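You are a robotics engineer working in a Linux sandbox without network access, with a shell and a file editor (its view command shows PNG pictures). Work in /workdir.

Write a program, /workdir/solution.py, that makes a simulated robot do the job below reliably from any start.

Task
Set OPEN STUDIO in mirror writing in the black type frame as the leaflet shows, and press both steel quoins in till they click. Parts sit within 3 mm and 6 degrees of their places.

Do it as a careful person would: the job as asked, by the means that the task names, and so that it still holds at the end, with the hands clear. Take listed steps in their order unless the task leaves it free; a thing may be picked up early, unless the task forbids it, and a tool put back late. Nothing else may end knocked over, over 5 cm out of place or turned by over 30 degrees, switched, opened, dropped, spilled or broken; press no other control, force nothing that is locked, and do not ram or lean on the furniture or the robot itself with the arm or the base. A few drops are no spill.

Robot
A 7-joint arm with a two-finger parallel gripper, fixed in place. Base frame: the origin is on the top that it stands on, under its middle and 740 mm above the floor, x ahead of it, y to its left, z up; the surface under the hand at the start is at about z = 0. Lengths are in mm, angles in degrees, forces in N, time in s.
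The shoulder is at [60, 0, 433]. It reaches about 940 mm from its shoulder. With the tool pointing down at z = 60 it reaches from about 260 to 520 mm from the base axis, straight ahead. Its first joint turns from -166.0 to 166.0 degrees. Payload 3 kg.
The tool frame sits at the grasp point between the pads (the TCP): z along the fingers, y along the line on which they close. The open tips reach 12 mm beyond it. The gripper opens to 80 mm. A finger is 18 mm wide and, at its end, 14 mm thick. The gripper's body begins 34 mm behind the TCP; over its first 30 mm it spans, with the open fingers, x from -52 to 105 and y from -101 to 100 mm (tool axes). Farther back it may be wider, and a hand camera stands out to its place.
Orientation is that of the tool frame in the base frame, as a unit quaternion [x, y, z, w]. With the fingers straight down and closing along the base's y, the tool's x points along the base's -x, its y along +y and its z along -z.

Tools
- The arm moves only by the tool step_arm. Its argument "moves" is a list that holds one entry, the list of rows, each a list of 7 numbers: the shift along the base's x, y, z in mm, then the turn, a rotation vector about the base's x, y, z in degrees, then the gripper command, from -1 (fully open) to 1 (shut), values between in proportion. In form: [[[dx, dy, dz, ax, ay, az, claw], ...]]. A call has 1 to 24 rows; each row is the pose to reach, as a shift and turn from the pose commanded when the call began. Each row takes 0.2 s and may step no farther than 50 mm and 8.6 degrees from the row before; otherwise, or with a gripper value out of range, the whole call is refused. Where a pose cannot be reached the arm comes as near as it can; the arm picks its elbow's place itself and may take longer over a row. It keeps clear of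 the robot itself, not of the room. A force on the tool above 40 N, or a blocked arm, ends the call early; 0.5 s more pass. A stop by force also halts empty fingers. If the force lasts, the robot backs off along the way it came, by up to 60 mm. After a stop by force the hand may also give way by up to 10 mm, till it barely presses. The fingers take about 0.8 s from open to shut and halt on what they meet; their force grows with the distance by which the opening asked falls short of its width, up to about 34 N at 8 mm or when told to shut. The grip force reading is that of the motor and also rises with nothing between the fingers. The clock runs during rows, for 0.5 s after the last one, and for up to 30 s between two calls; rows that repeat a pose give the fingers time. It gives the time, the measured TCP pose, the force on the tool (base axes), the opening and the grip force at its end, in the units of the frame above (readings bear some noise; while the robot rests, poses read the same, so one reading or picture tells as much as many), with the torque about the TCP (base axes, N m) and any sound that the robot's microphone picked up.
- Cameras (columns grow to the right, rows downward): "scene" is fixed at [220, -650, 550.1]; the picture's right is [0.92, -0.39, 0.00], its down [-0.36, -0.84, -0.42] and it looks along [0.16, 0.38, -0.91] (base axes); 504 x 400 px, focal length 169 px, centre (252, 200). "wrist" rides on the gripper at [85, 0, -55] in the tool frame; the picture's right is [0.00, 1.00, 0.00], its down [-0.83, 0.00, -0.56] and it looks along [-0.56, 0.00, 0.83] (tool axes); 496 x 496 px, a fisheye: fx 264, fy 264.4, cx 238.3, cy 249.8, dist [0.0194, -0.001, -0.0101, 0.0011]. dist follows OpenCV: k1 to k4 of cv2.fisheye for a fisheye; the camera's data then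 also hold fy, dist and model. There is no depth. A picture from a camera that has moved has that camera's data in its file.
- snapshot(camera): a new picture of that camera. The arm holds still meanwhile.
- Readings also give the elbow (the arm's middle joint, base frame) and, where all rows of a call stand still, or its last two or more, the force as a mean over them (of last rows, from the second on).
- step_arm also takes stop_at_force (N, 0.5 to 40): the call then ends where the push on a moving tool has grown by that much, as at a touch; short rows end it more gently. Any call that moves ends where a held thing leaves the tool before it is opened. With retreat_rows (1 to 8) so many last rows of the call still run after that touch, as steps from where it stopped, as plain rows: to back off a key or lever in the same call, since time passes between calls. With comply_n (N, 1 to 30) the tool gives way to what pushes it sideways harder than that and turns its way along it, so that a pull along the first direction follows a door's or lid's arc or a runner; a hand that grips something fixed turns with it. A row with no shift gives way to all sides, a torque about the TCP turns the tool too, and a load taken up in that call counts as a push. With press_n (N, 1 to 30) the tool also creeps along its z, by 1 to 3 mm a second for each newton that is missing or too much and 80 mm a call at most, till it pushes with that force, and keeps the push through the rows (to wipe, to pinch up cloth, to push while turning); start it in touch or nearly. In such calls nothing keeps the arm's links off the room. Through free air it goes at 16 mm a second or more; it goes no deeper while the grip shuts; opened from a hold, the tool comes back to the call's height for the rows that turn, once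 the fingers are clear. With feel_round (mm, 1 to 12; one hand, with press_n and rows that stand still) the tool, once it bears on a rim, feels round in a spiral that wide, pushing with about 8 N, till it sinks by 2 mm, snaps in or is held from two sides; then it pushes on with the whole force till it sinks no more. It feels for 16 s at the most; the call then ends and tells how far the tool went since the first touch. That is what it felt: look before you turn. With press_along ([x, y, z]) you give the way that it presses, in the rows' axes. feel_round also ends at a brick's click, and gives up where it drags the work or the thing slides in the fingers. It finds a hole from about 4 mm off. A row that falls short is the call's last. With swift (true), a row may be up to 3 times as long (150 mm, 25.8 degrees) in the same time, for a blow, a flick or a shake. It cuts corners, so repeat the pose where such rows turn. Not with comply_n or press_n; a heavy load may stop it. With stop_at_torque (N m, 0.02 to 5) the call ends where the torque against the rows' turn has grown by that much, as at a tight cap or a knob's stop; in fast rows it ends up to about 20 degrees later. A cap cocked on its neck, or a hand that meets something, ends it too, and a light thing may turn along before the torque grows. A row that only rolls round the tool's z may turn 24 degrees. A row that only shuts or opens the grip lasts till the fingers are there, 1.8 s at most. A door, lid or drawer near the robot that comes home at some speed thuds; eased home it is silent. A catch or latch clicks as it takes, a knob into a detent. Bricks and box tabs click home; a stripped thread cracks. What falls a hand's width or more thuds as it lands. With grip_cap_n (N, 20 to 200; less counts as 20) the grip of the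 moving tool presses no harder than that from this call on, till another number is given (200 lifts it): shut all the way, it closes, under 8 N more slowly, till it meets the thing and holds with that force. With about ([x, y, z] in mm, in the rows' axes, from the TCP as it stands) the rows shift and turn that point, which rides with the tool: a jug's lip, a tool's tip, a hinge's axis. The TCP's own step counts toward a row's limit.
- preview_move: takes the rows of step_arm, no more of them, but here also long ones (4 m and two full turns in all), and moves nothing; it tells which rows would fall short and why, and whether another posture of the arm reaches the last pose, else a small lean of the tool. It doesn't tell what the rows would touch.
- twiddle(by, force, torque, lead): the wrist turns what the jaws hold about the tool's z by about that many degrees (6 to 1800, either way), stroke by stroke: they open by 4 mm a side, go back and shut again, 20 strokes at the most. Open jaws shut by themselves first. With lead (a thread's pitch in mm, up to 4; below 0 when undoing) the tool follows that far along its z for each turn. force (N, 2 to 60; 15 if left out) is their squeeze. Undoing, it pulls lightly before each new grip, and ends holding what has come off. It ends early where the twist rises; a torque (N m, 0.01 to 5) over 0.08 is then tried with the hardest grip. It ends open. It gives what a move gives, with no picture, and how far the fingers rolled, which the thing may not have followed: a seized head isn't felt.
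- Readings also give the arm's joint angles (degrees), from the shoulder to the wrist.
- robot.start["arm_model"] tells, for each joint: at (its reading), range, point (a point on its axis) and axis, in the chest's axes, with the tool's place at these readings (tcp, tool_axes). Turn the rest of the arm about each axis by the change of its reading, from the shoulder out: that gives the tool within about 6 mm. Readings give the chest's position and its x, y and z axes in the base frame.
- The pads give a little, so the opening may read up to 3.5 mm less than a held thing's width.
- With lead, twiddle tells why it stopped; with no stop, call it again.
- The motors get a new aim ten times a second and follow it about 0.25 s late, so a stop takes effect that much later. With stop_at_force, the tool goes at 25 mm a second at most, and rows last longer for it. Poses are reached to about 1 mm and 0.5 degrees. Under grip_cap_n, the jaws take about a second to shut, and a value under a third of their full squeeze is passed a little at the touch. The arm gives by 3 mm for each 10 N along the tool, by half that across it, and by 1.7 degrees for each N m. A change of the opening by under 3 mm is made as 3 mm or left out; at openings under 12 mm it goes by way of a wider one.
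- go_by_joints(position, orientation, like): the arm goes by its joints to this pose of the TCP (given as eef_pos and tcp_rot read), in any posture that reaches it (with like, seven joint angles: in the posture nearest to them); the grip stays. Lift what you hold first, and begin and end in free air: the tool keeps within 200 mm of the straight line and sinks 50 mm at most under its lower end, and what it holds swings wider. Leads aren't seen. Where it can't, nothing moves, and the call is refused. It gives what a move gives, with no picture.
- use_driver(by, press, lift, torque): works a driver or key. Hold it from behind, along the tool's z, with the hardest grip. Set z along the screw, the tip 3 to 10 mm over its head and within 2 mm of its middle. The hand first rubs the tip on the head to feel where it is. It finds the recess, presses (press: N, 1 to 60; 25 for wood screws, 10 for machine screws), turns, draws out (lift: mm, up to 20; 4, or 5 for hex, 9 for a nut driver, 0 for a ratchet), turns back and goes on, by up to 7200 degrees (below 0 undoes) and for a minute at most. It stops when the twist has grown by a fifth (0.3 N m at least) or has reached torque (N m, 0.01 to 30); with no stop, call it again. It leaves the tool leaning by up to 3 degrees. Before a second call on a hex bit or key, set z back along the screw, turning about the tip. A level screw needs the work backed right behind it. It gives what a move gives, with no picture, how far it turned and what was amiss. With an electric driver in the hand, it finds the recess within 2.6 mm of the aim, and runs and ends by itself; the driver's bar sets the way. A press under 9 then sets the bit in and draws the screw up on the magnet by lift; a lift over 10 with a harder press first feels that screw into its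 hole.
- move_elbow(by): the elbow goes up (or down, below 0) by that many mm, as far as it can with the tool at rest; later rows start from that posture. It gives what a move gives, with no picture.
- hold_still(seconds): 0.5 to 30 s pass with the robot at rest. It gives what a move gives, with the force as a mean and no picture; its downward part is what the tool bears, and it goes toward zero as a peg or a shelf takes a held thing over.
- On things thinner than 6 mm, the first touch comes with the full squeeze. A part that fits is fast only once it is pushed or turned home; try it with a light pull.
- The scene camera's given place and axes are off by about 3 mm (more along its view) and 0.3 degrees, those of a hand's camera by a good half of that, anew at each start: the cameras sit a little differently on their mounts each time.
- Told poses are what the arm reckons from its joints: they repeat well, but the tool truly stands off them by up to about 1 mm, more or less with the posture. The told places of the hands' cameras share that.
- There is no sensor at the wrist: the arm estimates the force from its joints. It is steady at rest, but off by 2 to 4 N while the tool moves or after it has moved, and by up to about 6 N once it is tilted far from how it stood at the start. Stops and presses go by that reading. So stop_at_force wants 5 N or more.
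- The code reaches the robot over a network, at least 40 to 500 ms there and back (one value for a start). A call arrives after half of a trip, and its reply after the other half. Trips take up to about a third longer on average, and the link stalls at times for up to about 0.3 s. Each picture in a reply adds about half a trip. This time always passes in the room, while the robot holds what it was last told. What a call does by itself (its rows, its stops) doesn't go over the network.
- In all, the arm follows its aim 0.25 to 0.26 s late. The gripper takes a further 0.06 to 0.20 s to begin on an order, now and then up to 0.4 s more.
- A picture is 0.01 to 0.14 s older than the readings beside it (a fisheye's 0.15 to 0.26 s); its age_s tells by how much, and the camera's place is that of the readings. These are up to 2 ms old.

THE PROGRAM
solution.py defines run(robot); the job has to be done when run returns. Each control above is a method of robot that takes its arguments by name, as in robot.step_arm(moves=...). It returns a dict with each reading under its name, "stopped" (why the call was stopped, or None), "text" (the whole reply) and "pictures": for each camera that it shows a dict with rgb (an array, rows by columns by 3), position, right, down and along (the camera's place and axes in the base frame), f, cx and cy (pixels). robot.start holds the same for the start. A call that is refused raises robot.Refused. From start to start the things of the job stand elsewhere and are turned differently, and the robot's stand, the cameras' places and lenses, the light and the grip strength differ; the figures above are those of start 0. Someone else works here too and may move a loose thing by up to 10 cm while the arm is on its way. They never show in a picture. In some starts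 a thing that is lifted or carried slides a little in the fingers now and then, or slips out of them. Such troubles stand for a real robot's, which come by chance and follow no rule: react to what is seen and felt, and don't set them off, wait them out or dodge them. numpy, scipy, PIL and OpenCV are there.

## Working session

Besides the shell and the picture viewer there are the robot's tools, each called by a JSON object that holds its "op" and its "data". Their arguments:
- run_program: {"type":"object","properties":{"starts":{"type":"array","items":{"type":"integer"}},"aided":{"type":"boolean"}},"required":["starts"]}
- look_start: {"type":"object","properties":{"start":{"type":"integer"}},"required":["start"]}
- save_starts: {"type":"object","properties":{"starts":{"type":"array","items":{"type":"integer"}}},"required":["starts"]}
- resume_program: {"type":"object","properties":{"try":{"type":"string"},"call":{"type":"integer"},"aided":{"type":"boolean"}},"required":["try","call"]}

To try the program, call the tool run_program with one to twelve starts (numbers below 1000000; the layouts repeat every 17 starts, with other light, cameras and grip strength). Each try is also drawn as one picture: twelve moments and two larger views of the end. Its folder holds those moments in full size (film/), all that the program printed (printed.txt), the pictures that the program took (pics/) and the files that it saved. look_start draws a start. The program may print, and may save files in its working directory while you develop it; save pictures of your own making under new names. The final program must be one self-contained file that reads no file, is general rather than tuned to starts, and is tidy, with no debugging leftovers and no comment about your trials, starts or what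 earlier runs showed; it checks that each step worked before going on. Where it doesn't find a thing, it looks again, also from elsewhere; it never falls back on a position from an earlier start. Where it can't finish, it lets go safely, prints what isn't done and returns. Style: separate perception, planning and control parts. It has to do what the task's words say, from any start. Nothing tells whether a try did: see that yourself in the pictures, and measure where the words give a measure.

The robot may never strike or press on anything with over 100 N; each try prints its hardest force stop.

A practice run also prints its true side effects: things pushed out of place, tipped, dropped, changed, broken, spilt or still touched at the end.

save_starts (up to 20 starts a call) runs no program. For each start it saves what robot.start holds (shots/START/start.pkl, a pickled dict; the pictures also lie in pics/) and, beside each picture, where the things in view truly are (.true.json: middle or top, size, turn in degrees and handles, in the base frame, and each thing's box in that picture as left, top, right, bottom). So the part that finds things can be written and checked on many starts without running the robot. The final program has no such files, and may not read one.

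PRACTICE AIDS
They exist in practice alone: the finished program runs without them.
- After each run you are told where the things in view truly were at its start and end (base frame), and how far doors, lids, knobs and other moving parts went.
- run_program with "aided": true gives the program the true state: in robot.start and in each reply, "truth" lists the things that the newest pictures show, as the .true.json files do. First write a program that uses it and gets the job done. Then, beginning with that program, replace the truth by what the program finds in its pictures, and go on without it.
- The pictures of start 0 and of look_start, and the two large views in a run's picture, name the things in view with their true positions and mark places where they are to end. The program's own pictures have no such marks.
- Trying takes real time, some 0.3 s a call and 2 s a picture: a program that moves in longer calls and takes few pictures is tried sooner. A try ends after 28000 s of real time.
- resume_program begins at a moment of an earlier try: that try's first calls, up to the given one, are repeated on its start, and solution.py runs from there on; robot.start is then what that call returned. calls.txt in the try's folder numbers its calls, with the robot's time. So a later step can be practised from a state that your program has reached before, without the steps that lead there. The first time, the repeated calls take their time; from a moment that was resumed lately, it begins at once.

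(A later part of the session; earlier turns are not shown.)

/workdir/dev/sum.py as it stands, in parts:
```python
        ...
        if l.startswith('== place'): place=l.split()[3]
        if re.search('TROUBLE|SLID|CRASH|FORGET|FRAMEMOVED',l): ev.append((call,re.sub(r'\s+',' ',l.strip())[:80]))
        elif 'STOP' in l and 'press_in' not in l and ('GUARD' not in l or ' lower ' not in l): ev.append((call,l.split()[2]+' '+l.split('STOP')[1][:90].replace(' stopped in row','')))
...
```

{"op": "run_program", "data": {"starts": [103,104,105,140,158,108,109,161,111,112,114,116], "aided": true}}

```text
start 103: the program ran to its end; ended at 846 s after 544 calls; force stops 0; side effects: none; picture: runs/024_start103/film.png
truly, at the start (base frame, mm): type frame middle [457.0, 306.0, 9.0], turned 61.0 degrees; leaf block middle [280.0, 315.0, 17.0], turned 0.0 degrees; letter o block middle [200.0, 315.0, 17.0], turned -1.0 degrees; letter p block middle [200.0, 235.0, 17.0], turned -4.0 degrees; letter e block middle [280.0, 395.0, 17.0], turned 4.0 degrees; letter n block middle [200.0, 395.0, 17.0], turned -5.0 degrees; leaf block middle [643.0, 233.0, 17.0], turned 1.0 degrees; letter s block middle [280.0, 235.0, 17.0], turned 4.0 degrees; letter t block middle [120.0, 315.0, 17.0], turned -4.0 degrees; letter u block middle [703.0, 234.0, 17.0], turned 2.0 degrees; letter d block middle [120.0, 395.0, 17.0], turned 1.0 degrees; letter i block middle [96.0, 254.0, 17.0], turned 55.0 degrees; letter o block middle [743.0, 142.0, 12.0], turned 101.0 degrees; narrow spacer bar middle [706.0, 299.0, 13.0], turned 1.0 degrees; wide spacer bar middle [705.0, 349.0, 13.0], turned 1.0 degrees; spring quoin middle [649.0, 403.0, 14.0], turned 1.0 degrees
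truly, at the end (base frame, mm): type frame middle [457.0, 305.0, 9.0], turned 61.0 degrees; leaf block middle [448.0, 389.0, 15.0], turned 61.0 degrees; letter o block middle [435.0, 365.0, 15.0], turned 61.0 degrees; letter p block middle [421.0, 340.0, 15.0], turned 61.0 degrees; letter e block middle [410.0, 319.0, 15.0], turned 61.0 degrees; letter n block middle [396.0, 295.0, 15.0], turned 61.0 degrees; leaf block middle [382.0, 269.0, 15.0], turned 61.0 degrees; letter s block middle [494.0, 361.0, 15.0], turned 61.0 degrees; letter t block middle [482.0, 338.0, 15.0], turned 61.0 degrees; letter u block middle [469.0, 315.0, 15.0], turned 61.0 degrees; letter d block middle [455.0, 289.0, 15.0], turned 61.0 degrees; letter i block middle [444.0, 269.0, 15.0], turned -119.0 degrees; letter o block middle [432.0, 247.0, 15.0], turned 61.0 degrees; narrow spacer bar middle [439.0, 316.0, 11.0], turned 61.0 degrees; wide spacer bar middle [488.0, 289.0, 11.0], turned 61.0 degrees; spring quoin middle [525.0, 312.0, 12.0], turned 61.0 degrees
OPEN STUDIO is set and both quoins have clicked.

start 104: the program ran to its end; ended at 727 s after 525 calls; force stops 0; side effects: none; picture: runs/024_start104/film.png
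truly, at the start (base frame, mm): type frame middle [449.0, 274.0, 9.0], turned 97.0 degrees; leaf block middle [289.0, 322.0, 17.0], turned -3.0 degrees; letter o block middle [209.0, 326.0, 17.0], turned -4.0 degrees; letter p block middle [206.0, 246.0, 17.0], turned -6.0 degrees; letter e block middle [292.0, 402.0, 17.0], turned 1.0 degrees; letter n block middle [212.0, 406.0, 17.0], turned -7.0 degrees; leaf block middle [640.0, 221.0, 17.0], turned 2.0 degrees; letter s block middle [286.0, 243.0, 17.0], turned 2.0 degrees; letter t block middle [129.0, 329.0, 17.0], turned -7.0 degrees; letter u block middle [813.0, 248.0, 17.0], turned 43.0 degrees; letter d block middle [133.0, 409.0, 17.0], turned -1.0 degrees; letter i block middle [148.0, 260.0, 17.0], turned 144.0 degrees; letter o block middle [725.0, 127.0, 12.0], turned 70.0 degrees; narrow spacer bar middle [703.0, 288.0, 13.0], turned 2.0 degrees; wide spacer bar middle [701.0, 338.0, 13.0], turned 2.0 degrees; spring quoin middle [644.0, 391.0, 14.0], turned 2.0 degrees
truly, at the end (base frame, mm): type frame middle [449.0, 274.0, 9.0], turned 97.0 degrees; leaf block middle [393.0, 337.0, 15.0], turned -83.0 degrees; letter o block middle [397.0, 310.0, 15.0], turned -83.0 degrees; letter p block middle [400.0, 281.0, 15.0], turned 97.0 degrees; letter e block middle [403.0, 257.0, 15.0], turned 97.0 degrees; letter n block middle [406.0, 230.0, 15.0], turned 97.0 degrees; leaf block middle [410.0, 201.0, 15.0], turned 97.0 degrees; letter s block middle [447.0, 341.0, 15.0], turned 97.0 degrees; letter t block middle [450.0, 315.0, 15.0], turned 97.0 degrees; letter u block middle [454.0, 289.0, 15.0], turned 97.0 degrees; letter d block middle [457.0, 259.0, 15.0], turned 97.0 degrees;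 letter i block middle [460.0, 237.0, 15.0], turned 97.0 degrees; letter o block middle [463.0, 213.0, 15.0], turned 97.0 degrees; narrow spacer bar middle [428.0, 272.0, 11.0], turned 97.0 degrees; wide spacer bar middle [484.0, 279.0, 11.0], turned -83.0 degrees; spring quoin middle [501.0, 320.0, 12.0], turned -83.0 degrees
OPEN STUDIO is set and both quoins have clicked.

start 105: the program ran to its end; ended at 696 s after 491 calls; force stops 1, the hardest at 40 N; side effects: none; picture: runs/024_start105/film.png
truly, at the start (base frame, mm): type frame middle [355.0, -54.0, 9.0], turned -92.0 degrees; leaf block middle [328.0, 117.0, 17.0], turned -89.0 degrees; letter o block middle [326.0, 197.0, 17.0], turned -90.0 degrees; letter p block middle [246.0, 195.0, 17.0], turned -92.0 degrees; letter e block middle [408.0, 119.0, 17.0], turned -85.0 degrees; letter n block middle [406.0, 199.0, 17.0], turned -93.0 degrees; leaf block middle [217.0, -242.0, 17.0], turned -87.0 degrees; letter s block middle [248.0, 115.0, 17.0], turned -85.0 degrees; letter t block middle [324.0, 277.0, 17.0], turned -93.0 degrees; letter u block middle [221.0, -302.0, 17.0], turned -86.0 degrees; letter d block middle [404.0, 279.0, 17.0], turned -87.0 degrees; letter i block middle [212.0, 293.0, 17.0], turned -178.0 degrees; letter o block middle [243.0, -357.0, 17.0], turned -16.0 degrees; narrow spacer bar middle [286.0, -304.0, 13.0], turned -87.0 degrees; wide spacer bar middle [336.0, -301.0, 13.0], turned -87.0 degrees; spring quoin middle [388.0, -243.0, 14.0], turned -87.0 degrees
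truly, at the end (base frame, mm): type frame middle [356.0, -54.0, 9.0], turned -92.0 degrees; leaf block middle [401.0, -124.0, 15.0], turned -92.0 degrees; letter o block middle [402.0, -97.0, 15.0], turned -92.0 degrees; letter p block middle [403.0, -68.0, 15.0], turned -92.0 degrees; letter e block middle [404.0, -45.0, 15.0], turned -92.0 degrees; letter n block middle [405.0, -17.0, 15.0], turned -92.0 degrees; leaf block middle [406.0, 12.0, 15.0], turned -92.0 degrees; letter s block middle [347.0, -120.0, 15.0], turned -92.0 degrees; letter t block middle [348.0, -94.0, 15.0], turned -92.0 degrees; letter u block middle [349.0, -68.0, 15.0], turned -92.0 degrees; letter d block middle [350.0, -38.0, 15.0], turned -92.0 degrees; letter i block middle [351.0, -16.0, 15.0], turned 88.0 degrees; letter o block middle [351.0, 8.0, 15.0], turned 88.0 degrees; narrow spacer bar middle [376.0, -55.0, 11.0], turned -92.0 degrees; wide spacer bar middle [320.0, -53.0, 11.0], turned -92.0 degrees; spring quoin middle [298.0, -91.0, 12.0], turned -92.0 degrees
OPEN STUDIO is set and both quoins have clicked.

start 140: the program ran to its end; ended at 846 s after 577 calls; force stops 0; side effects: none; picture: runs/024_start140/film.png
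truly, at the start (base frame, mm): type frame middle [338.0, -458.0, 9.0], turned 166.0 degrees; leaf block middle [315.0, -280.0, 17.0], turned -90.0 degrees; letter o block middle [315.0, -200.0, 17.0], turned -91.0 degrees; letter p block middle [235.0, -200.0, 17.0], turned -94.0 degrees; letter e block middle [395.0, -280.0, 17.0], turned -86.0 degrees; letter n block middle [395.0, -200.0, 17.0], turned -95.0 degrees; leaf block middle [230.0, -640.0, 17.0], turned -90.0 degrees; letter s block middle [235.0, -280.0, 17.0], turned -86.0 degrees; letter t block middle [315.0, -120.0, 17.0], turned -94.0 degrees; letter u block middle [221.0, -741.0, 17.0], turned 82.0 degrees; letter d block middle [395.0, -120.0, 17.0], turned -89.0 degrees; letter i block middle [224.0, -151.0, 17.0], turned 178.0 degrees; letter o block middle [69.0, -723.0, 12.0], turned 174.0 degrees; narrow spacer bar middle [295.0, -705.0, 13.0], turned -90.0 degrees; wide spacer bar middle [345.0, -705.0, 13.0], turned -90.0 degrees; spring quoin middle [400.0, -650.0, 14.0], turned -90.0 degrees
truly, at the end (base frame, mm): type frame middle [338.0, -459.0, 9.0], turned 166.0 degrees; leaf block middle [259.0, -488.0, 15.0], turned -14.0 degrees; letter o block middle [285.0, -495.0, 15.0], turned 166.0 degrees; letter p block middle [314.0, -502.0, 15.0], turned 166.0 degrees; letter e block middle [336.0, -508.0, 15.0], turned 166.0 degrees; letter n block middle [363.0, -515.0, 15.0], turned 166.0 degrees; leaf block middle [391.0, -522.0, 15.0], turned -14.0 degrees; letter s block middle [275.0, -437.0, 15.0], turned 166.0 degrees; letter t block middle [300.0, -443.0, 15.0], turned 166.0 degrees; letter u block middle [325.0, -450.0, 15.0], turned 166.0 degrees; letter d block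 middle [354.0, -457.0, 15.0], turned 166.0 degrees; letter i block middle [376.0, -462.0, 15.0], turned 166.0 degrees; letter o block middle [399.0, -468.0, 15.0], turned 166.0 degrees; narrow spacer bar middle [332.0, -479.0, 11.0], turned -14.0 degrees; wide spacer bar middle [347.0, -425.0, 11.0], turned -14.0 degrees; spring quoin middle [314.0, -394.0, 12.0], turned -15.0 degrees
OPEN STUDIO is set and both quoins have clicked.

start 158: the program ran to its end; ended at 896 s after 550 calls; force stops 0; side effects: none; picture: runs/024_start158/film.png
truly, at the start (base frame, mm): type frame middle [366.0, -448.0, 9.0], turned -87.0 degrees; leaf block middle [315.0, -280.0, 17.0], turned -90.0 degrees; letter o block middle [315.0, -200.0, 17.0], turned -91.0 degrees; letter p block middle [235.0, -200.0, 17.0], turned -94.0 degrees; letter e block middle [395.0, -280.0, 17.0], turned -86.0 degrees; letter n block middle [395.0, -200.0, 17.0], turned -95.0 degrees; leaf block middle [232.0, -647.0, 17.0], turned -89.0 degrees; letter s block middle [235.0, -280.0, 17.0], turned -86.0 degrees; letter t block middle [315.0, -120.0, 17.0], turned -94.0 degrees; letter u block middle [233.0, -707.0, 17.0], turned -88.0 degrees; letter d block middle [395.0, -120.0, 17.0], turned -89.0 degrees; letter i block middle [215.0, -154.0, 17.0], turned 53.0 degrees; letter o block middle [145.0, -747.0, 12.0], turned -86.0 degrees; narrow spacer bar middle [299.0, -710.0, 13.0], turned -89.0 degrees; wide spacer bar middle [349.0, -709.0, 13.0], turned -89.0 degrees; spring quoin middle [402.0, -652.0, 14.0], turned -89.0 degrees
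truly, at the end (base frame, mm): type frame middle [367.0, -447.0, 9.0], turned -87.0 degrees; leaf block middle [418.0, -514.0, 15.0], turned -87.0 degrees; letter o block middle [417.0, -486.0, 15.0], turned -87.0 degrees; letter p block middle [415.0, -457.0, 15.0], turned -87.0 degrees; letter e block middle [414.0, -434.0, 15.0], turned -87.0 degrees; letter n block middle [412.0, -406.0, 15.0], turned -87.0 degrees; leaf block middle [411.0, -377.0, 15.0], turned -87.0 degrees; letter s block middle [364.0, -514.0, 15.0], turned -87.0 degrees; letter t block middle [363.0, -488.0, 15.0], turned -87.0 degrees; letter u block middle [361.0, -462.0, 15.0], turned -87.0 degrees; letter d block middle [360.0, -432.0, 15.0], turned -87.0 degrees; letter i block middle [358.0, -410.0, 15.0], turned 93.0 degrees; letter o block middle [357.0, -385.0, 15.0], turned -87.0 degrees; narrow spacer bar middle [387.0, -446.0, 11.0], turned -87.0 degrees; wide spacer bar middle [332.0, -450.0, 11.0], turned -87.0 degrees; spring quoin middle [312.0, -489.0, 12.0], turned -87.0 degrees
OPEN STUDIO is set and both quoins have clicked.

start 108: the program ran to its end; ended at 1281 s after 1885 calls; force stops 0; side effects: none; picture: runs/024_start108/film.png
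truly, at the start (base frame, mm): type frame middle [473.0, 308.0, 9.0], turned -79.0 degrees; leaf block middle [289.0, 330.0, 17.0], turned 3.0 degrees; letter o block middle [209.0, 325.0, 17.0], turned 2.0 degrees; letter p block middle [178.0, 265.0, 17.0], turned -15.0 degrees; letter e block middle [285.0, 409.0, 17.0], turned 7.0 degrees; letter n block middle [205.0, 405.0, 17.0], turned -2.0 degrees; leaf block middle [640.0, 230.0, 17.0], turned 0.0 degrees; letter s block middle [293.0, 250.0, 17.0], turned 7.0 degrees; letter t block middle [129.0, 321.0, 17.0], turned -1.0 degrees; letter u block middle [700.0, 230.0, 17.0], turned 1.0 degrees; letter d block middle [125.0, 401.0, 17.0], turned 4.0 degrees; letter i block middle [108.0, 233.0, 17.0], turned -81.0 degrees; letter o block middle [728.0, 120.0, 12.0], turned 72.0 degrees; narrow spacer bar middle [705.0, 295.0, 13.0], turned 0.0 degrees; wide spacer bar middle [705.0, 345.0, 13.0], turned 0.0 degrees; spring quoin middle [650.0, 400.0, 14.0], turned 0.0 degrees
truly, at the end (base frame, mm): type frame middle [473.0, 308.0, 9.0], turned -79.0 degrees; leaf block middle [532.0, 249.0, 15.0], turned -79.0 degrees; letter o block middle [527.0, 276.0, 15.0], turned -79.0 degrees; letter p block middle [522.0, 305.0, 15.0], turned -79.0 degrees; letter e block middle [518.0, 328.0, 15.0], turned -79.0 degrees; letter n block middle [513.0, 355.0, 15.0], turned -79.0 degrees; leaf block middle [507.0, 383.0, 15.0], turned 101.0 degrees; letter s block middle [478.0, 242.0, 15.0], turned -79.0 degrees; letter t block middle [474.0, 267.0, 15.0], turned -79.0 degrees; letter u block middle [469.0, 293.0, 15.0], turned -79.0 degrees; letter d block middle [463.0, 323.0, 15.0], turned -79.0 degrees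; letter i block middle [269.0, 329.0, 17.0], turned 123.0 degrees; letter o block middle [728.0, 120.0, 12.0], turned 72.0 degrees; narrow spacer bar middle [493.0, 311.0, 11.0], turned 101.0 degrees; wide spacer bar middle [705.0, 345.0, 13.0], turned 0.0 degrees; spring quoin middle [650.0, 400.0, 14.0], turned 0.0 degrees
Stopped: the I part could not be set: the I part slipped out.
Not done: I, O, wide spacer, quoin, quoin

start 109: the program ran to its end; ended at 759 s after 548 calls; force stops 0; side effects: none; picture: runs/024_start109/film.png
truly, at the start (base frame, mm): type frame middle [462.0, 342.0, 9.0], turned 0.0 degrees; leaf block middle [280.0, 315.0, 17.0], turned 0.0 degrees; letter o block middle [200.0, 315.0, 17.0], turned -1.0 degrees; letter p block middle [228.0, 251.0, 17.0], turned 40.0 degrees; letter e block middle [280.0, 395.0, 17.0], turned 4.0 degrees; letter n block middle [200.0, 395.0, 17.0], turned -5.0 degrees; leaf block middle [640.0, 230.0, 17.0], turned 0.0 degrees; letter s block middle [280.0, 235.0, 17.0], turned 4.0 degrees; letter t block middle [120.0, 315.0, 17.0], turned -4.0 degrees; letter u block middle [700.0, 230.0, 17.0], turned 1.0 degrees; letter d block middle [120.0, 395.0, 17.0], turned 1.0 degrees; letter i block middle [120.0, 235.0, 17.0], turned -5.0 degrees; letter o block middle [747.0, 134.0, 12.0], turned 112.0 degrees; narrow spacer bar middle [705.0, 295.0, 13.0], turned 0.0 degrees; wide spacer bar middle [705.0, 345.0, 13.0], turned 0.0 degrees; spring quoin middle [650.0, 400.0, 14.0], turned 0.0 degrees
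truly, at the end (base frame, mm): type frame middle [462.0, 342.0, 9.0], turned 1.0 degrees; leaf block middle [530.0, 391.0, 15.0], turned 1.0 degrees; letter o block middle [503.0, 390.0, 15.0], turned 1.0 degrees; letter p block middle [474.0, 390.0, 15.0], turned 1.0 degrees; letter e block middle [450.0, 390.0, 15.0], turned 1.0 degrees; letter n block middle [423.0, 390.0, 15.0], turned 1.0 degrees; leaf block middle [394.0, 389.0, 15.0], turned 1.0 degrees; letter s block middle [528.0, 337.0, 15.0], turned 1.0 degrees; letter t block middle [502.0, 336.0, 15.0], turned 1.0 degrees; letter u block middle [476.0, 336.0, 15.0], turned 1.0 degrees; letter d block middle [445.0, 336.0, 15.0], turned 1.0 degrees; letter i block middle [423.0, 336.0, 15.0], turned 1.0 degrees; letter o block middle [398.0, 335.0, 15.0], turned -179.0 degrees; narrow spacer bar middle [462.0, 363.0, 11.0], turned 1.0 degrees; wide spacer bar middle [461.0, 307.0, 11.0], turned 1.0 degrees; spring quoin middle [501.0, 286.0, 12.0], turned 1.0 degrees
OPEN STUDIO is set and both quoins have clicked.

start 161: the program ran to its end; ended at 791 s after 526 calls; force stops 0; side effects: none; picture: runs/024_start161/film.png
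truly, at the start (base frame, mm): type frame middle [333.0, -152.0, 9.0], turned -87.0 degrees; leaf block middle [316.0, 12.0, 17.0], turned -94.0 degrees; letter o block middle [322.0, 92.0, 17.0], turned -95.0 degrees; letter p block middle [231.0, 120.0, 17.0], turned 75.0 degrees; letter e block middle [396.0, 6.0, 17.0], turned -90.0 degrees; letter n block middle [402.0, 86.0, 17.0], turned -99.0 degrees; leaf block middle [230.0, -340.0, 17.0], turned -90.0 degrees; letter s block middle [237.0, 17.0, 17.0], turned -90.0 degrees; letter t block middle [328.0, 171.0, 17.0], turned -98.0 degrees; letter u block middle [104.0, -406.0, 12.0], turned -141.0 degrees; letter d block middle [408.0, 166.0, 17.0], turned -93.0 degrees; letter i block middle [271.0, 178.0, 17.0], turned -87.0 degrees; letter o block middle [254.0, -523.0, 17.0], turned -51.0 degrees; narrow spacer bar middle [295.0, -405.0, 13.0], turned -90.0 degrees; wide spacer bar middle [345.0, -405.0, 13.0], turned -90.0 degrees; spring quoin middle [400.0, -350.0, 14.0], turned -90.0 degrees
truly, at the end (base frame, mm): type frame middle [334.0, -151.0, 9.0], turned -87.0 degrees; leaf block middle [385.0, -218.0, 15.0], turned -87.0 degrees; letter o block middle [384.0, -190.0, 15.0], turned -87.0 degrees; letter p block middle [382.0, -161.0, 15.0], turned -87.0 degrees; letter e block middle [381.0, -138.0, 15.0], turned -87.0 degrees; letter n block middle [380.0, -110.0, 15.0], turned -87.0 degrees; leaf block middle [378.0, -81.0, 15.0], turned -87.0 degrees; letter s block middle [331.0, -218.0, 15.0], turned -87.0 degrees; letter t block middle [330.0, -192.0, 15.0], turned -87.0 degrees; letter u block middle [328.0, -166.0, 15.0], turned -87.0 degrees; letter d block middle [327.0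, -136.0, 15.0], turned -87.0 degrees; letter i block middle [326.0, -114.0, 15.0], turned -87.0 degrees; letter o block middle [324.0, -89.0, 15.0], turned -87.0 degrees; narrow spacer bar middle [355.0, -151.0, 11.0], turned -87.0 degrees; wide spacer bar middle [299.0, -153.0, 11.0], turned -87.0 degrees; spring quoin middle [279.0, -193.0, 12.0], turned -87.0 degrees
OPEN STUDIO is set and both quoins have clicked.

start 111: the program ran to its end; ended at 761 s after 505 calls; force stops 0; side effects: none; picture: runs/024_start111/film.png
truly, at the start (base frame, mm): type frame middle [451.0, -36.0, 9.0], turned 49.0 degrees; leaf block middle [350.0, 96.0, 17.0], turned -45.0 degrees; letter o block middle [293.0, 152.0, 17.0], turned -46.0 degrees; letter p block middle [244.0, 83.0, 17.0], turned 176.0 degrees; letter e block middle [407.0, 152.0, 17.0], turned -41.0 degrees; letter n block middle [350.0, 209.0, 17.0], turned -50.0 degrees; leaf block middle [545.0, -219.0, 17.0], turned -45.0 degrees; letter s block middle [293.0, 39.0, 17.0], turned -41.0 degrees; letter t block middle [237.0, 209.0, 17.0], turned -49.0 degrees; letter u block middle [526.0, -339.0, 12.0], turned 21.0 degrees; letter d block middle [293.0, 265.0, 17.0], turned -44.0 degrees; letter i block middle [211.0, 140.0, 17.0], turned 26.0 degrees; letter o block middle [660.0, -307.0, 17.0], turned -97.0 degrees; narrow spacer bar middle [636.0, -219.0, 13.0], turned -45.0 degrees; wide spacer bar middle [672.0, -184.0, 13.0], turned -45.0 degrees; spring quoin middle [672.0, -106.0, 14.0], turned -45.0 degrees
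truly, at the end (base frame, mm): type frame middle [452.0, -36.0, 9.0], turned 49.0 degrees; leaf block middle [460.0, 48.0, 15.0], turned -131.0 degrees; letter o block middle [442.0, 27.0, 15.0], turned -131.0 degrees; letter p block middle [424.0, 5.0, 15.0], turned 49.0 degrees; letter e block middle [408.0, -13.0, 15.0], turned 49.0 degrees; letter n block middle [390.0, -34.0, 15.0], turned 49.0 degrees; leaf block middle [371.0, -57.0, 15.0], turned 49.0 degrees; letter s block middle [499.0, 11.0, 15.0], turned 49.0 degrees; letter t block middle [483.0, -9.0, 15.0], turned 49.0 degrees; letter u block middle [465.0, -29.0, 15.0], turned 49.0 degrees; letter d block middle [446.0, -52.0, 15.0], turned 49.0 degrees; letter i block middle [432.0, -69.0, 15.0], turned -131.0 degrees; letter o block middle [416.0, -88.0, 15.0], turned -131.0 degrees; narrow spacer bar middle [436.0, -23.0, 11.0], turned 49.0 degrees; wide spacer bar middle [478.0, -59.0, 11.0], turned 49.0 degrees; spring quoin middle [520.0, -43.0, 12.0], turned 50.0 degrees
OPEN STUDIO is set and both quoins have clicked.

start 112: the program ran to its end; ended at 794 s after 570 calls; force stops 0; side effects: none; picture: runs/024_start112/film.png
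truly, at the start (base frame, mm): type frame middle [468.0, 340.0, 9.0], turned 161.0 degrees; leaf block middle [280.0, 315.0, 17.0], turned 0.0 degrees; letter o block middle [200.0, 315.0, 17.0], turned -1.0 degrees; letter p block middle [229.0, 230.0, 17.0], turned 170.0 degrees; letter e block middle [280.0, 395.0, 17.0], turned 4.0 degrees; letter n block middle [200.0, 395.0, 17.0], turned -5.0 degrees; leaf block middle [640.0, 230.0, 17.0], turned 0.0 degrees; letter s block middle [280.0, 235.0, 17.0], turned 4.0 degrees; letter t block middle [120.0, 315.0, 17.0], turned -4.0 degrees; letter u block middle [700.0, 230.0, 17.0], turned 1.0 degrees; letter d block middle [120.0, 395.0, 17.0], turned 1.0 degrees; letter i block middle [175.0, 228.0, 17.0], turned -11.0 degrees; letter o block middle [786.0, 247.0, 17.0], turned 176.0 degrees; narrow spacer bar middle [705.0, 295.0, 13.0], turned 0.0 degrees; wide spacer bar middle [705.0, 345.0, 13.0], turned 0.0 degrees; spring quoin middle [650.0, 400.0, 14.0], turned 0.0 degrees
truly, at the end (base frame, mm): type frame middle [467.0, 339.0, 9.0], turned 161.0 degrees; leaf block middle [387.0, 316.0, 15.0], turned -19.0 degrees; letter o block middle [412.0, 307.0, 15.0], turned -19.0 degrees; letter p block middle [440.0, 298.0, 15.0], turned 161.0 degrees; letter e block middle [462.0, 290.0, 15.0], turned 161.0 degrees; letter n block middle [488.0, 281.0, 15.0], turned 161.0 degrees; leaf block middle [516.0, 272.0, 15.0], turned -19.0 degrees; letter s block middle [406.0, 366.0, 15.0], turned 161.0 degrees; letter t block middle [431.0, 358.0, 15.0], turned 161.0 degrees; letter u block middle [456.0, 350.0, 15.0], turned 161.0 degrees; letter d block middle [484.0, 340.0, 15.0], turned 161.0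 degrees; letter i block middle [505.0, 333.0, 15.0], turned -19.0 degrees; letter o block middle [528.0, 325.0, 15.0], turned 161.0 degrees; narrow spacer bar middle [460.0, 320.0, 11.0], turned -19.0 degrees; wide spacer bar middle [478.0, 373.0, 11.0], turned -19.0 degrees; spring quoin middle [449.0, 405.0, 12.0], turned -19.0 degrees
OPEN STUDIO is set and both quoins have clicked.

start 114: the program ran to its end; ended at 819 s after 520 calls; force stops 0; side effects: none; picture: runs/024_start114/film.png
truly, at the start (base frame, mm): type frame middle [458.0, -45.0, 9.0], turned 35.0 degrees; leaf block middle [357.0, 93.0, 17.0], turned -49.0 degrees; letter o block middle [304.0, 153.0, 17.0], turned -50.0 degrees; letter p block middle [255.0, 77.0, 17.0], turned -74.0 degrees; letter e block middle [417.0, 145.0, 17.0], turned -45.0 degrees; letter n block middle [364.0, 205.0, 17.0], turned -54.0 degrees; leaf block middle [530.0, -220.0, 17.0], turned -48.0 degrees; letter s block middle [297.0, 40.0, 17.0], turned -45.0 degrees; letter t block middle [251.0, 213.0, 17.0], turned -53.0 degrees; letter u block middle [554.0, -370.0, 12.0], turned -125.0 degrees; letter d block middle [311.0, 266.0, 17.0], turned -48.0 degrees; letter i block middle [200.0, 169.0, 17.0], turned -77.0 degrees; letter o block middle [639.0, -340.0, 17.0], turned -132.0 degrees; narrow spacer bar middle [622.0, -225.0, 13.0], turned -48.0 degrees; wide spacer bar middle [660.0, -192.0, 13.0], turned -48.0 degrees; spring quoin middle [664.0, -114.0, 14.0], turned -48.0 degrees
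truly, at the end (base frame, mm): type frame middle [458.0, -44.0, 9.0], turned 35.0 degrees; leaf block middle [374.0, -44.0, 15.0], turned -145.0 degrees; letter o block middle [464.0, 19.0, 15.0], turned -145.0 degrees; letter p block middle [440.0, 2.0, 15.0], turned 35.0 degrees; letter e block middle [421.0, -11.0, 15.0], turned 35.0 degrees; letter n block middle [399.0, -27.0, 15.0], turned 35.0 degrees; leaf block middle [487.0, 35.0, 15.0], turned 35.0 degrees; letter s block middle [515.0, -11.0, 15.0], turned 35.0 degrees; letter t block middle [494.0, -26.0, 15.0], turned 35.0 degrees; letter u block middle [473.0, -41.0, 15.0], turned 35.0 degrees; letter d block middle [448.0, -59.0, 15.0], turned 35.0 degrees; letter i block middle [429.0, -72.0, 15.0], turned -145.0 degrees; letter o block middle [409.0, -86.0, 15.0], turned -145.0 degrees; narrow spacer bar middle [446.0, -27.0, 11.0], turned 35.0 degrees; wide spacer bar middle [478.0, -73.0, 11.0], turned 35.0 degrees; spring quoin middle [522.0, -68.0, 12.0], turned 35.0 degrees
OPEN STUDIO is set and both quoins have clicked.

start 116: the program ran to its end; ended at 789 s after 549 calls; force stops 0; side effects: none; picture: runs/024_start116/film.png
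truly, at the start (base frame, mm): type frame middle [99.0, 534.0, 9.0], turned 44.0 degrees; leaf block middle [-25.0, 421.0, 17.0], turned 45.0 degrees; letter o block middle [-81.0, 364.0, 17.0], turned 44.0 degrees; letter p block middle [-6.0, 317.0, 17.0], turned 0.0 degrees; letter e block middle [-81.0, 477.0, 17.0], turned 49.0 degrees; letter n block middle [-138.0, 421.0, 17.0], turned 40.0 degrees; leaf block middle [290.0, 615.0, 17.0], turned 45.0 degrees; letter s block middle [32.0, 364.0, 17.0], turned 49.0 degrees; letter t block middle [-138.0, 308.0, 17.0], turned 41.0 degrees; letter u block middle [423.0, 629.0, 12.0], turned -67.0 degrees; letter d block middle [-194.0, 364.0, 17.0], turned 46.0 degrees; letter i block middle [-81.0, 251.0, 17.0], turned 40.0 degrees; letter o block middle [404.0, 730.0, 17.0], turned 163.0 degrees; narrow spacer bar middle [290.0, 707.0, 13.0], turned 45.0 degrees; wide spacer bar middle [255.0, 742.0, 13.0], turned 45.0 degrees; spring quoin middle [177.0, 742.0, 14.0], turned 45.0 degrees
truly, at the end (base frame, mm): type frame middle [98.0, 534.0, 9.0], turned 44.0 degrees; leaf block middle [115.0, 616.0, 15.0], turned 44.0 degrees; letter o block middle [95.0, 597.0, 15.0], turned 44.0 degrees; letter p block middle [74.0, 577.0, 15.0], turned 44.0 degrees; letter e block middle [57.0, 561.0, 15.0], turned 44.0 degrees; letter n block middle [37.0, 542.0, 15.0], turned 44.0 degrees; leaf block middle [17.0, 522.0, 15.0], turned 44.0 degrees; letter s block middle [151.0, 576.0, 15.0], turned 44.0 degrees; letter t block middle [132.0, 558.0, 15.0], turned 44.0 degrees; letter u block middle [113.0, 539.0, 15.0], turned 44.0 degrees; letter d block middle [91.0, 519.0, 15.0], turned 44.0 degrees; letter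 i block middle [75.0, 503.0, 15.0], turned 44.0 degrees; letter o block middle [58.0, 487.0, 15.0], turned -136.0 degrees; narrow spacer bar middle [84.0, 550.0, 11.0], turned 44.0 degrees; wide spacer bar middle [123.0, 509.0, 11.0], turned 44.0 degrees; spring quoin middle [166.0, 520.0, 12.0], turned 44.0 degrees
OPEN STUDIO is set and both quoins have clicked.
```

```bash
cd /workdir && cp -r src src_bak4 && python3 dev/sum.py runs/024_* | sed -E "s/[0-9]+:(press_in|lower) +\{'heard': 'snap'\}[^;]*;?//g; s/OPEN STUDIO is set and both quoins have clicked./ok/; s/FRAMEMOVED/FM/g; s/\('qu', 7[0-9.]+, [0-9]\), //" | cut -c1-520
```

```text
## 024_start103 L1 845s ok
   35:FORGET I (573.8,330.7,0.0|151.0);  
   worst [('O', 1.9, 0), ('wi', 1.0, 0)] frame moved 1
## 024_start104 L2 727s ok
   53:FM (0.0,-2.1,0.0|0.2); 73:FM (1.9,-0.3,0.0|-0.6); 73:SLID O (-2.4,1.3,0.3|-0.1,-0.2,0.1) 0.94; 102:SLID P (-1.2,0.4,-2.6|-0.2,-0.1,0.1) 0.95; 153:FORGET N (212.3,404.9,5.3|-7.2); 153:TROUBLE the N part was not where it had been;  
   worst [('qu', 1.7, 0), ('O', 1.4, 0)] frame moved 0
## 024_start105 L3 696s ok
   103:SLID P (-0.4,0.9,-3.0|-0.1,0.4,-0.1) 0.86; 185:FM (-0.2,-1.1,0.1|-0.5); 193:FM (0.1,1.4,0.0|0.6);  
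   worst [('O', 1.5, 0), ('wi', 1.3, 0)] frame moved 1
## 024_start108 L6 1281s Stopped: the I part could not be set: the I part slipped out. | Not done: I, O, wide spacer, quoin, quoin
   124:take  8: the held thing left the tool; the commanded pose is now the measured on; 124:FORGET P (241.1,297.5,43.2|-27.4); 125:TROUBLE the P part slipped out; 260:SLID narrow spacer (2.0,-0.2,0.1|0.0,-0.1,0.0) 0.88; 316:SLID T (0.6,-0.0,-3.6|-0.1,0.0,-0.1) 0.87; 423:TROUBLE the arm did not get through; 1830:take  8: the held thing left the tool; the commanded pose is now the measured on; 1830:FORGET I (268.2,327.8,43.2|-57.5); 1831:TROUBLE the I part slipped out; 1877:TROUBLE the I part could not be set: the I
   worst [('wi', 269.6, 79), ('qu', 264.7, 79), ('qu', 247.6, 79)] frame moved 0
## 024_start109 L7 759s ok
    
   worst [('O', 3.1, 0), ('wi', 1.6, 0)] frame moved 0
## 024_start111 L9 761s ok
    490:FM (1.2,-1.1,-0.0|0.4); 
   worst [('O', 2.2, 0), ('le', 2.1, 0)] frame moved 1
## 024_start112 L10 794s ok
   252:SLID S (-1.9,-1.2,-0.1|0.1,0.0,0.0) 0.88; 301:TROUBLE the frame was not where it had been; 512:TROUBLE the quoin part met something in the frame; 516:SLID quoin (-0.3,-1.9,-0.9|-2.1,0.2,0.1) 0.95;  548:TROUBLE the quoin part met something in the frame; 
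   worst [('O', 1.5, 0), ('le', 1.2, 0)] frame moved 1
## 024_start114 L12 819s ok
   39:FORGET leaf (357.1,91.9,5.3|131.1); 39:TROUBLE the leaf part was not where it had been; 167:FM (0.3,0.4,-0.0|0.6); 174:FM (-0.2,-0.2,0.0|-0.6); 347:SLID D (-0.1,-0.4,-11.2|-0.0,-3.0,0.0) 0.62; 419:SLID O (0.6,-0.3,-12.3|0.1,-2.5,-0.1) 0.80;  
   worst [('O', 3.3, 0), ('le', 1.9, 0)] frame moved 1
## 024_start116 L14 789s ok
   248:SLID S (-0.8,0.9,-2.3|-0.1,0.4,0.1) 0.90;  
   worst [('qu', 1.7, 0), ('S', 1.3, 0)] frame moved 1
## 024_start140 L4 846s ok
   163:SLID E (1.0,-0.2,-5.1|0.0,1.1,-0.0) 0.81; 243:FORGET wide spacer (344.3,-705.0,5.3|89.7); 342:TROUBLE the narrow spacer part cannot be reached; 498:TROUBLE the wide spacer part cannot be reached; 518:SLID quoin (0.2,-1.2,-3.5|-1.0,0.1,0.0) 0.98;  
   worst [('qu', 1.6, 1), ('E', 1.2, 0)] frame moved 1
## 024_start158 L5 896s ok
   212:SLID narrow spacer (-0.1,-0.1,-12.0|0.0,-1.9,-0.3) 0.82; 316:take  8: the held thing left the tool; the commanded pose is now the measured on; 316:FORGET D (394.9,-119.3,42.8|-89.4); 317:TROUBLE the D part slipped out;  501:SLID quoin (1.1,-2.8,-0.2|-0.1,0.0,0.0) 0.94; 504:TROUBLE the quoin part met something in the frame; 529:SLID quoin (0.1,-1.8,-3.4|-19.8,-0.1,0.0) 0.88;  544:FM (-0.5,-1.4,-0.0|-0.1) 
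   worst [('O', 1.7, 0), ('qu', 1.5, 0)] frame moved 1
## 024_start161 L8 791s ok
   124:FORGET S (237.4,18.0,5.3|-90.4); 160:FM (-1.5,0.3,-0.0|0.1); 467:push_home  8: GUARD  ;  
   worst [('O', 1.7, 0), ('qu', 1.5, 0)] frame moved 1
```

```bash
cd /workdir && ls && wc -l src/*.py && ls runs | tail -20
```

```text
dev
pics
runs
shots
solution.py
src
src_bak1
src_bak2
src_bak3
src_bak4
start0
v
  232 src/a_geometry.py
  539 src/b_perception.py
  143 src/c_bench.py
  141 src/d_planning.py
  314 src/e_planning.py
   82 src/f_control.py
  396 src/g_job.py
 1847 total
017_start62
017_start64
018_start72
018_start79
018_start81
023_start102
023_start115
023_start117
024_start103
024_start104
024_start105
024_start108
024_start109
024_start111
024_start112
024_start114
024_start116
024_start140
024_start158
024_start161
```

```bash
cd /workdir && cat src/f_control.py
```

```text
# ======================================================================================
# Control: the arm
# ======================================================================================

class Trouble(Exception):
    """A step did not work."""


class Missing(Trouble):
    """A part is nowhere to be seen."""


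class Arm:
    """Moves the tool along poses and keeps the latest readings. The rows of a call count from
    the commanded pose, `aim`; the joints stick a little, so the measured one scatters about it."""
    ROWS = 20

    def __init__(self, robot):
        self.robot = robot
        self.mount, self.gain = np.zeros(6), np.ones(3)
        self.clicked = False
        self.read(robot.start)
        self.aim, self.claw = self.pose, -1.0

    def read(self, reply):
        self.reply = reply
        self.pose = make_pose(reply["eef_pos"])
        self.pose[:3, :3] = Rotation.from_quat(reply["tcp_rot"]).as_matrix()
        self.opening = reply["gripper_width"]
        self.clicked |= any(sound in str(reply.get("heard")) for sound in ("snap", "click"))

    def rows(self, poses):
        turns = rotvec_of(poses[:, :3, :3] @ self.aim[:3, :3].T)
        for before, turn in zip(turns, turns[1:]):   # keep the sense of a turn beyond a half
            if np.linalg.norm(turn - before) > 180:
                turn -= 360 * unit(turn)
        claws = np.full((len(poses), 1), self.claw)
        return [np.hstack([poses[:, :3, 3] - self.aim[:3, 3], turns, claws]).tolist()]

    def follow(self, poses, **guard):
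        """Go through poses that lie a row apart. Gives whether the arm came through."""
        for first in range(0, len(poses), self.ROWS):
            chunk = np.array(poses[first:first + self.ROWS])
            self.read(self.robot.step_arm(moves=self.rows(chunk), **guard))
            error = inverse(chunk[-1]) @ self.pose
            if (self.reply["stopped"] or np.linalg.norm(error[:3, 3]) > 5
                    or np.linalg.norm(rotvec_of(error)) > 1.5):
                self.aim = self.pose
                return False
            trust = 0.25 if np.linalg.norm(chunk[-1, :3, 3] - self.aim[:3, 3]) > 10 else 0.0
            self.aim = chunk[-1] @ turned(trust * rotvec_of(error), trust * error[:3, 3])
        return True

    def legs(self, corners, step, turn=7.5):
        return [glide(a, b, step, turn) for a, b in zip([self.aim, *corners], corners)]

    def move(self, *corners, step=40, **guard):
        """Go straight from corner to corner, with a short rest at each."""
        return self.follow([pose for leg in self.legs(corners, step) for pose in (*leg, leg[-1])],
                           **guard)

    def can_follow(self, corners):
        rows = self.rows(np.concatenate(self.legs(corners, 400, 100)))
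        return not self.robot.preview_move(moves=rows).get("would fall short")

    def raise_elbow(self):
        """Turning the tool swings the elbow aside; bring it back over the line of the arm."""
        bearing = make_pose(SHOULDER, bearing_of(self.pose))
        if abs(apply(inverse(bearing), self.reply["elbow"])[1]) > 25:
            self.read(self.robot.move_elbow(by=300))

    def set_opening(self, opening):
        self.claw = float(np.clip(1 - 2 * opening / FULL_OPENING, -1, 1))
        self.follow([self.aim] * 2)

    def look(self, spare=0.0):
        """A picture from the hand camera. The hand is masked, but for `spare` mm at the pads."""
        picture = self.robot.snapshot(camera="wrist")["pictures"]["wrist"]
        hand = (PALM + finger_boxes(self.opening + 2 * spare)).grown(1.5).at(self.pose)
        return View(picture, self.mount, hand, self.gain)
```

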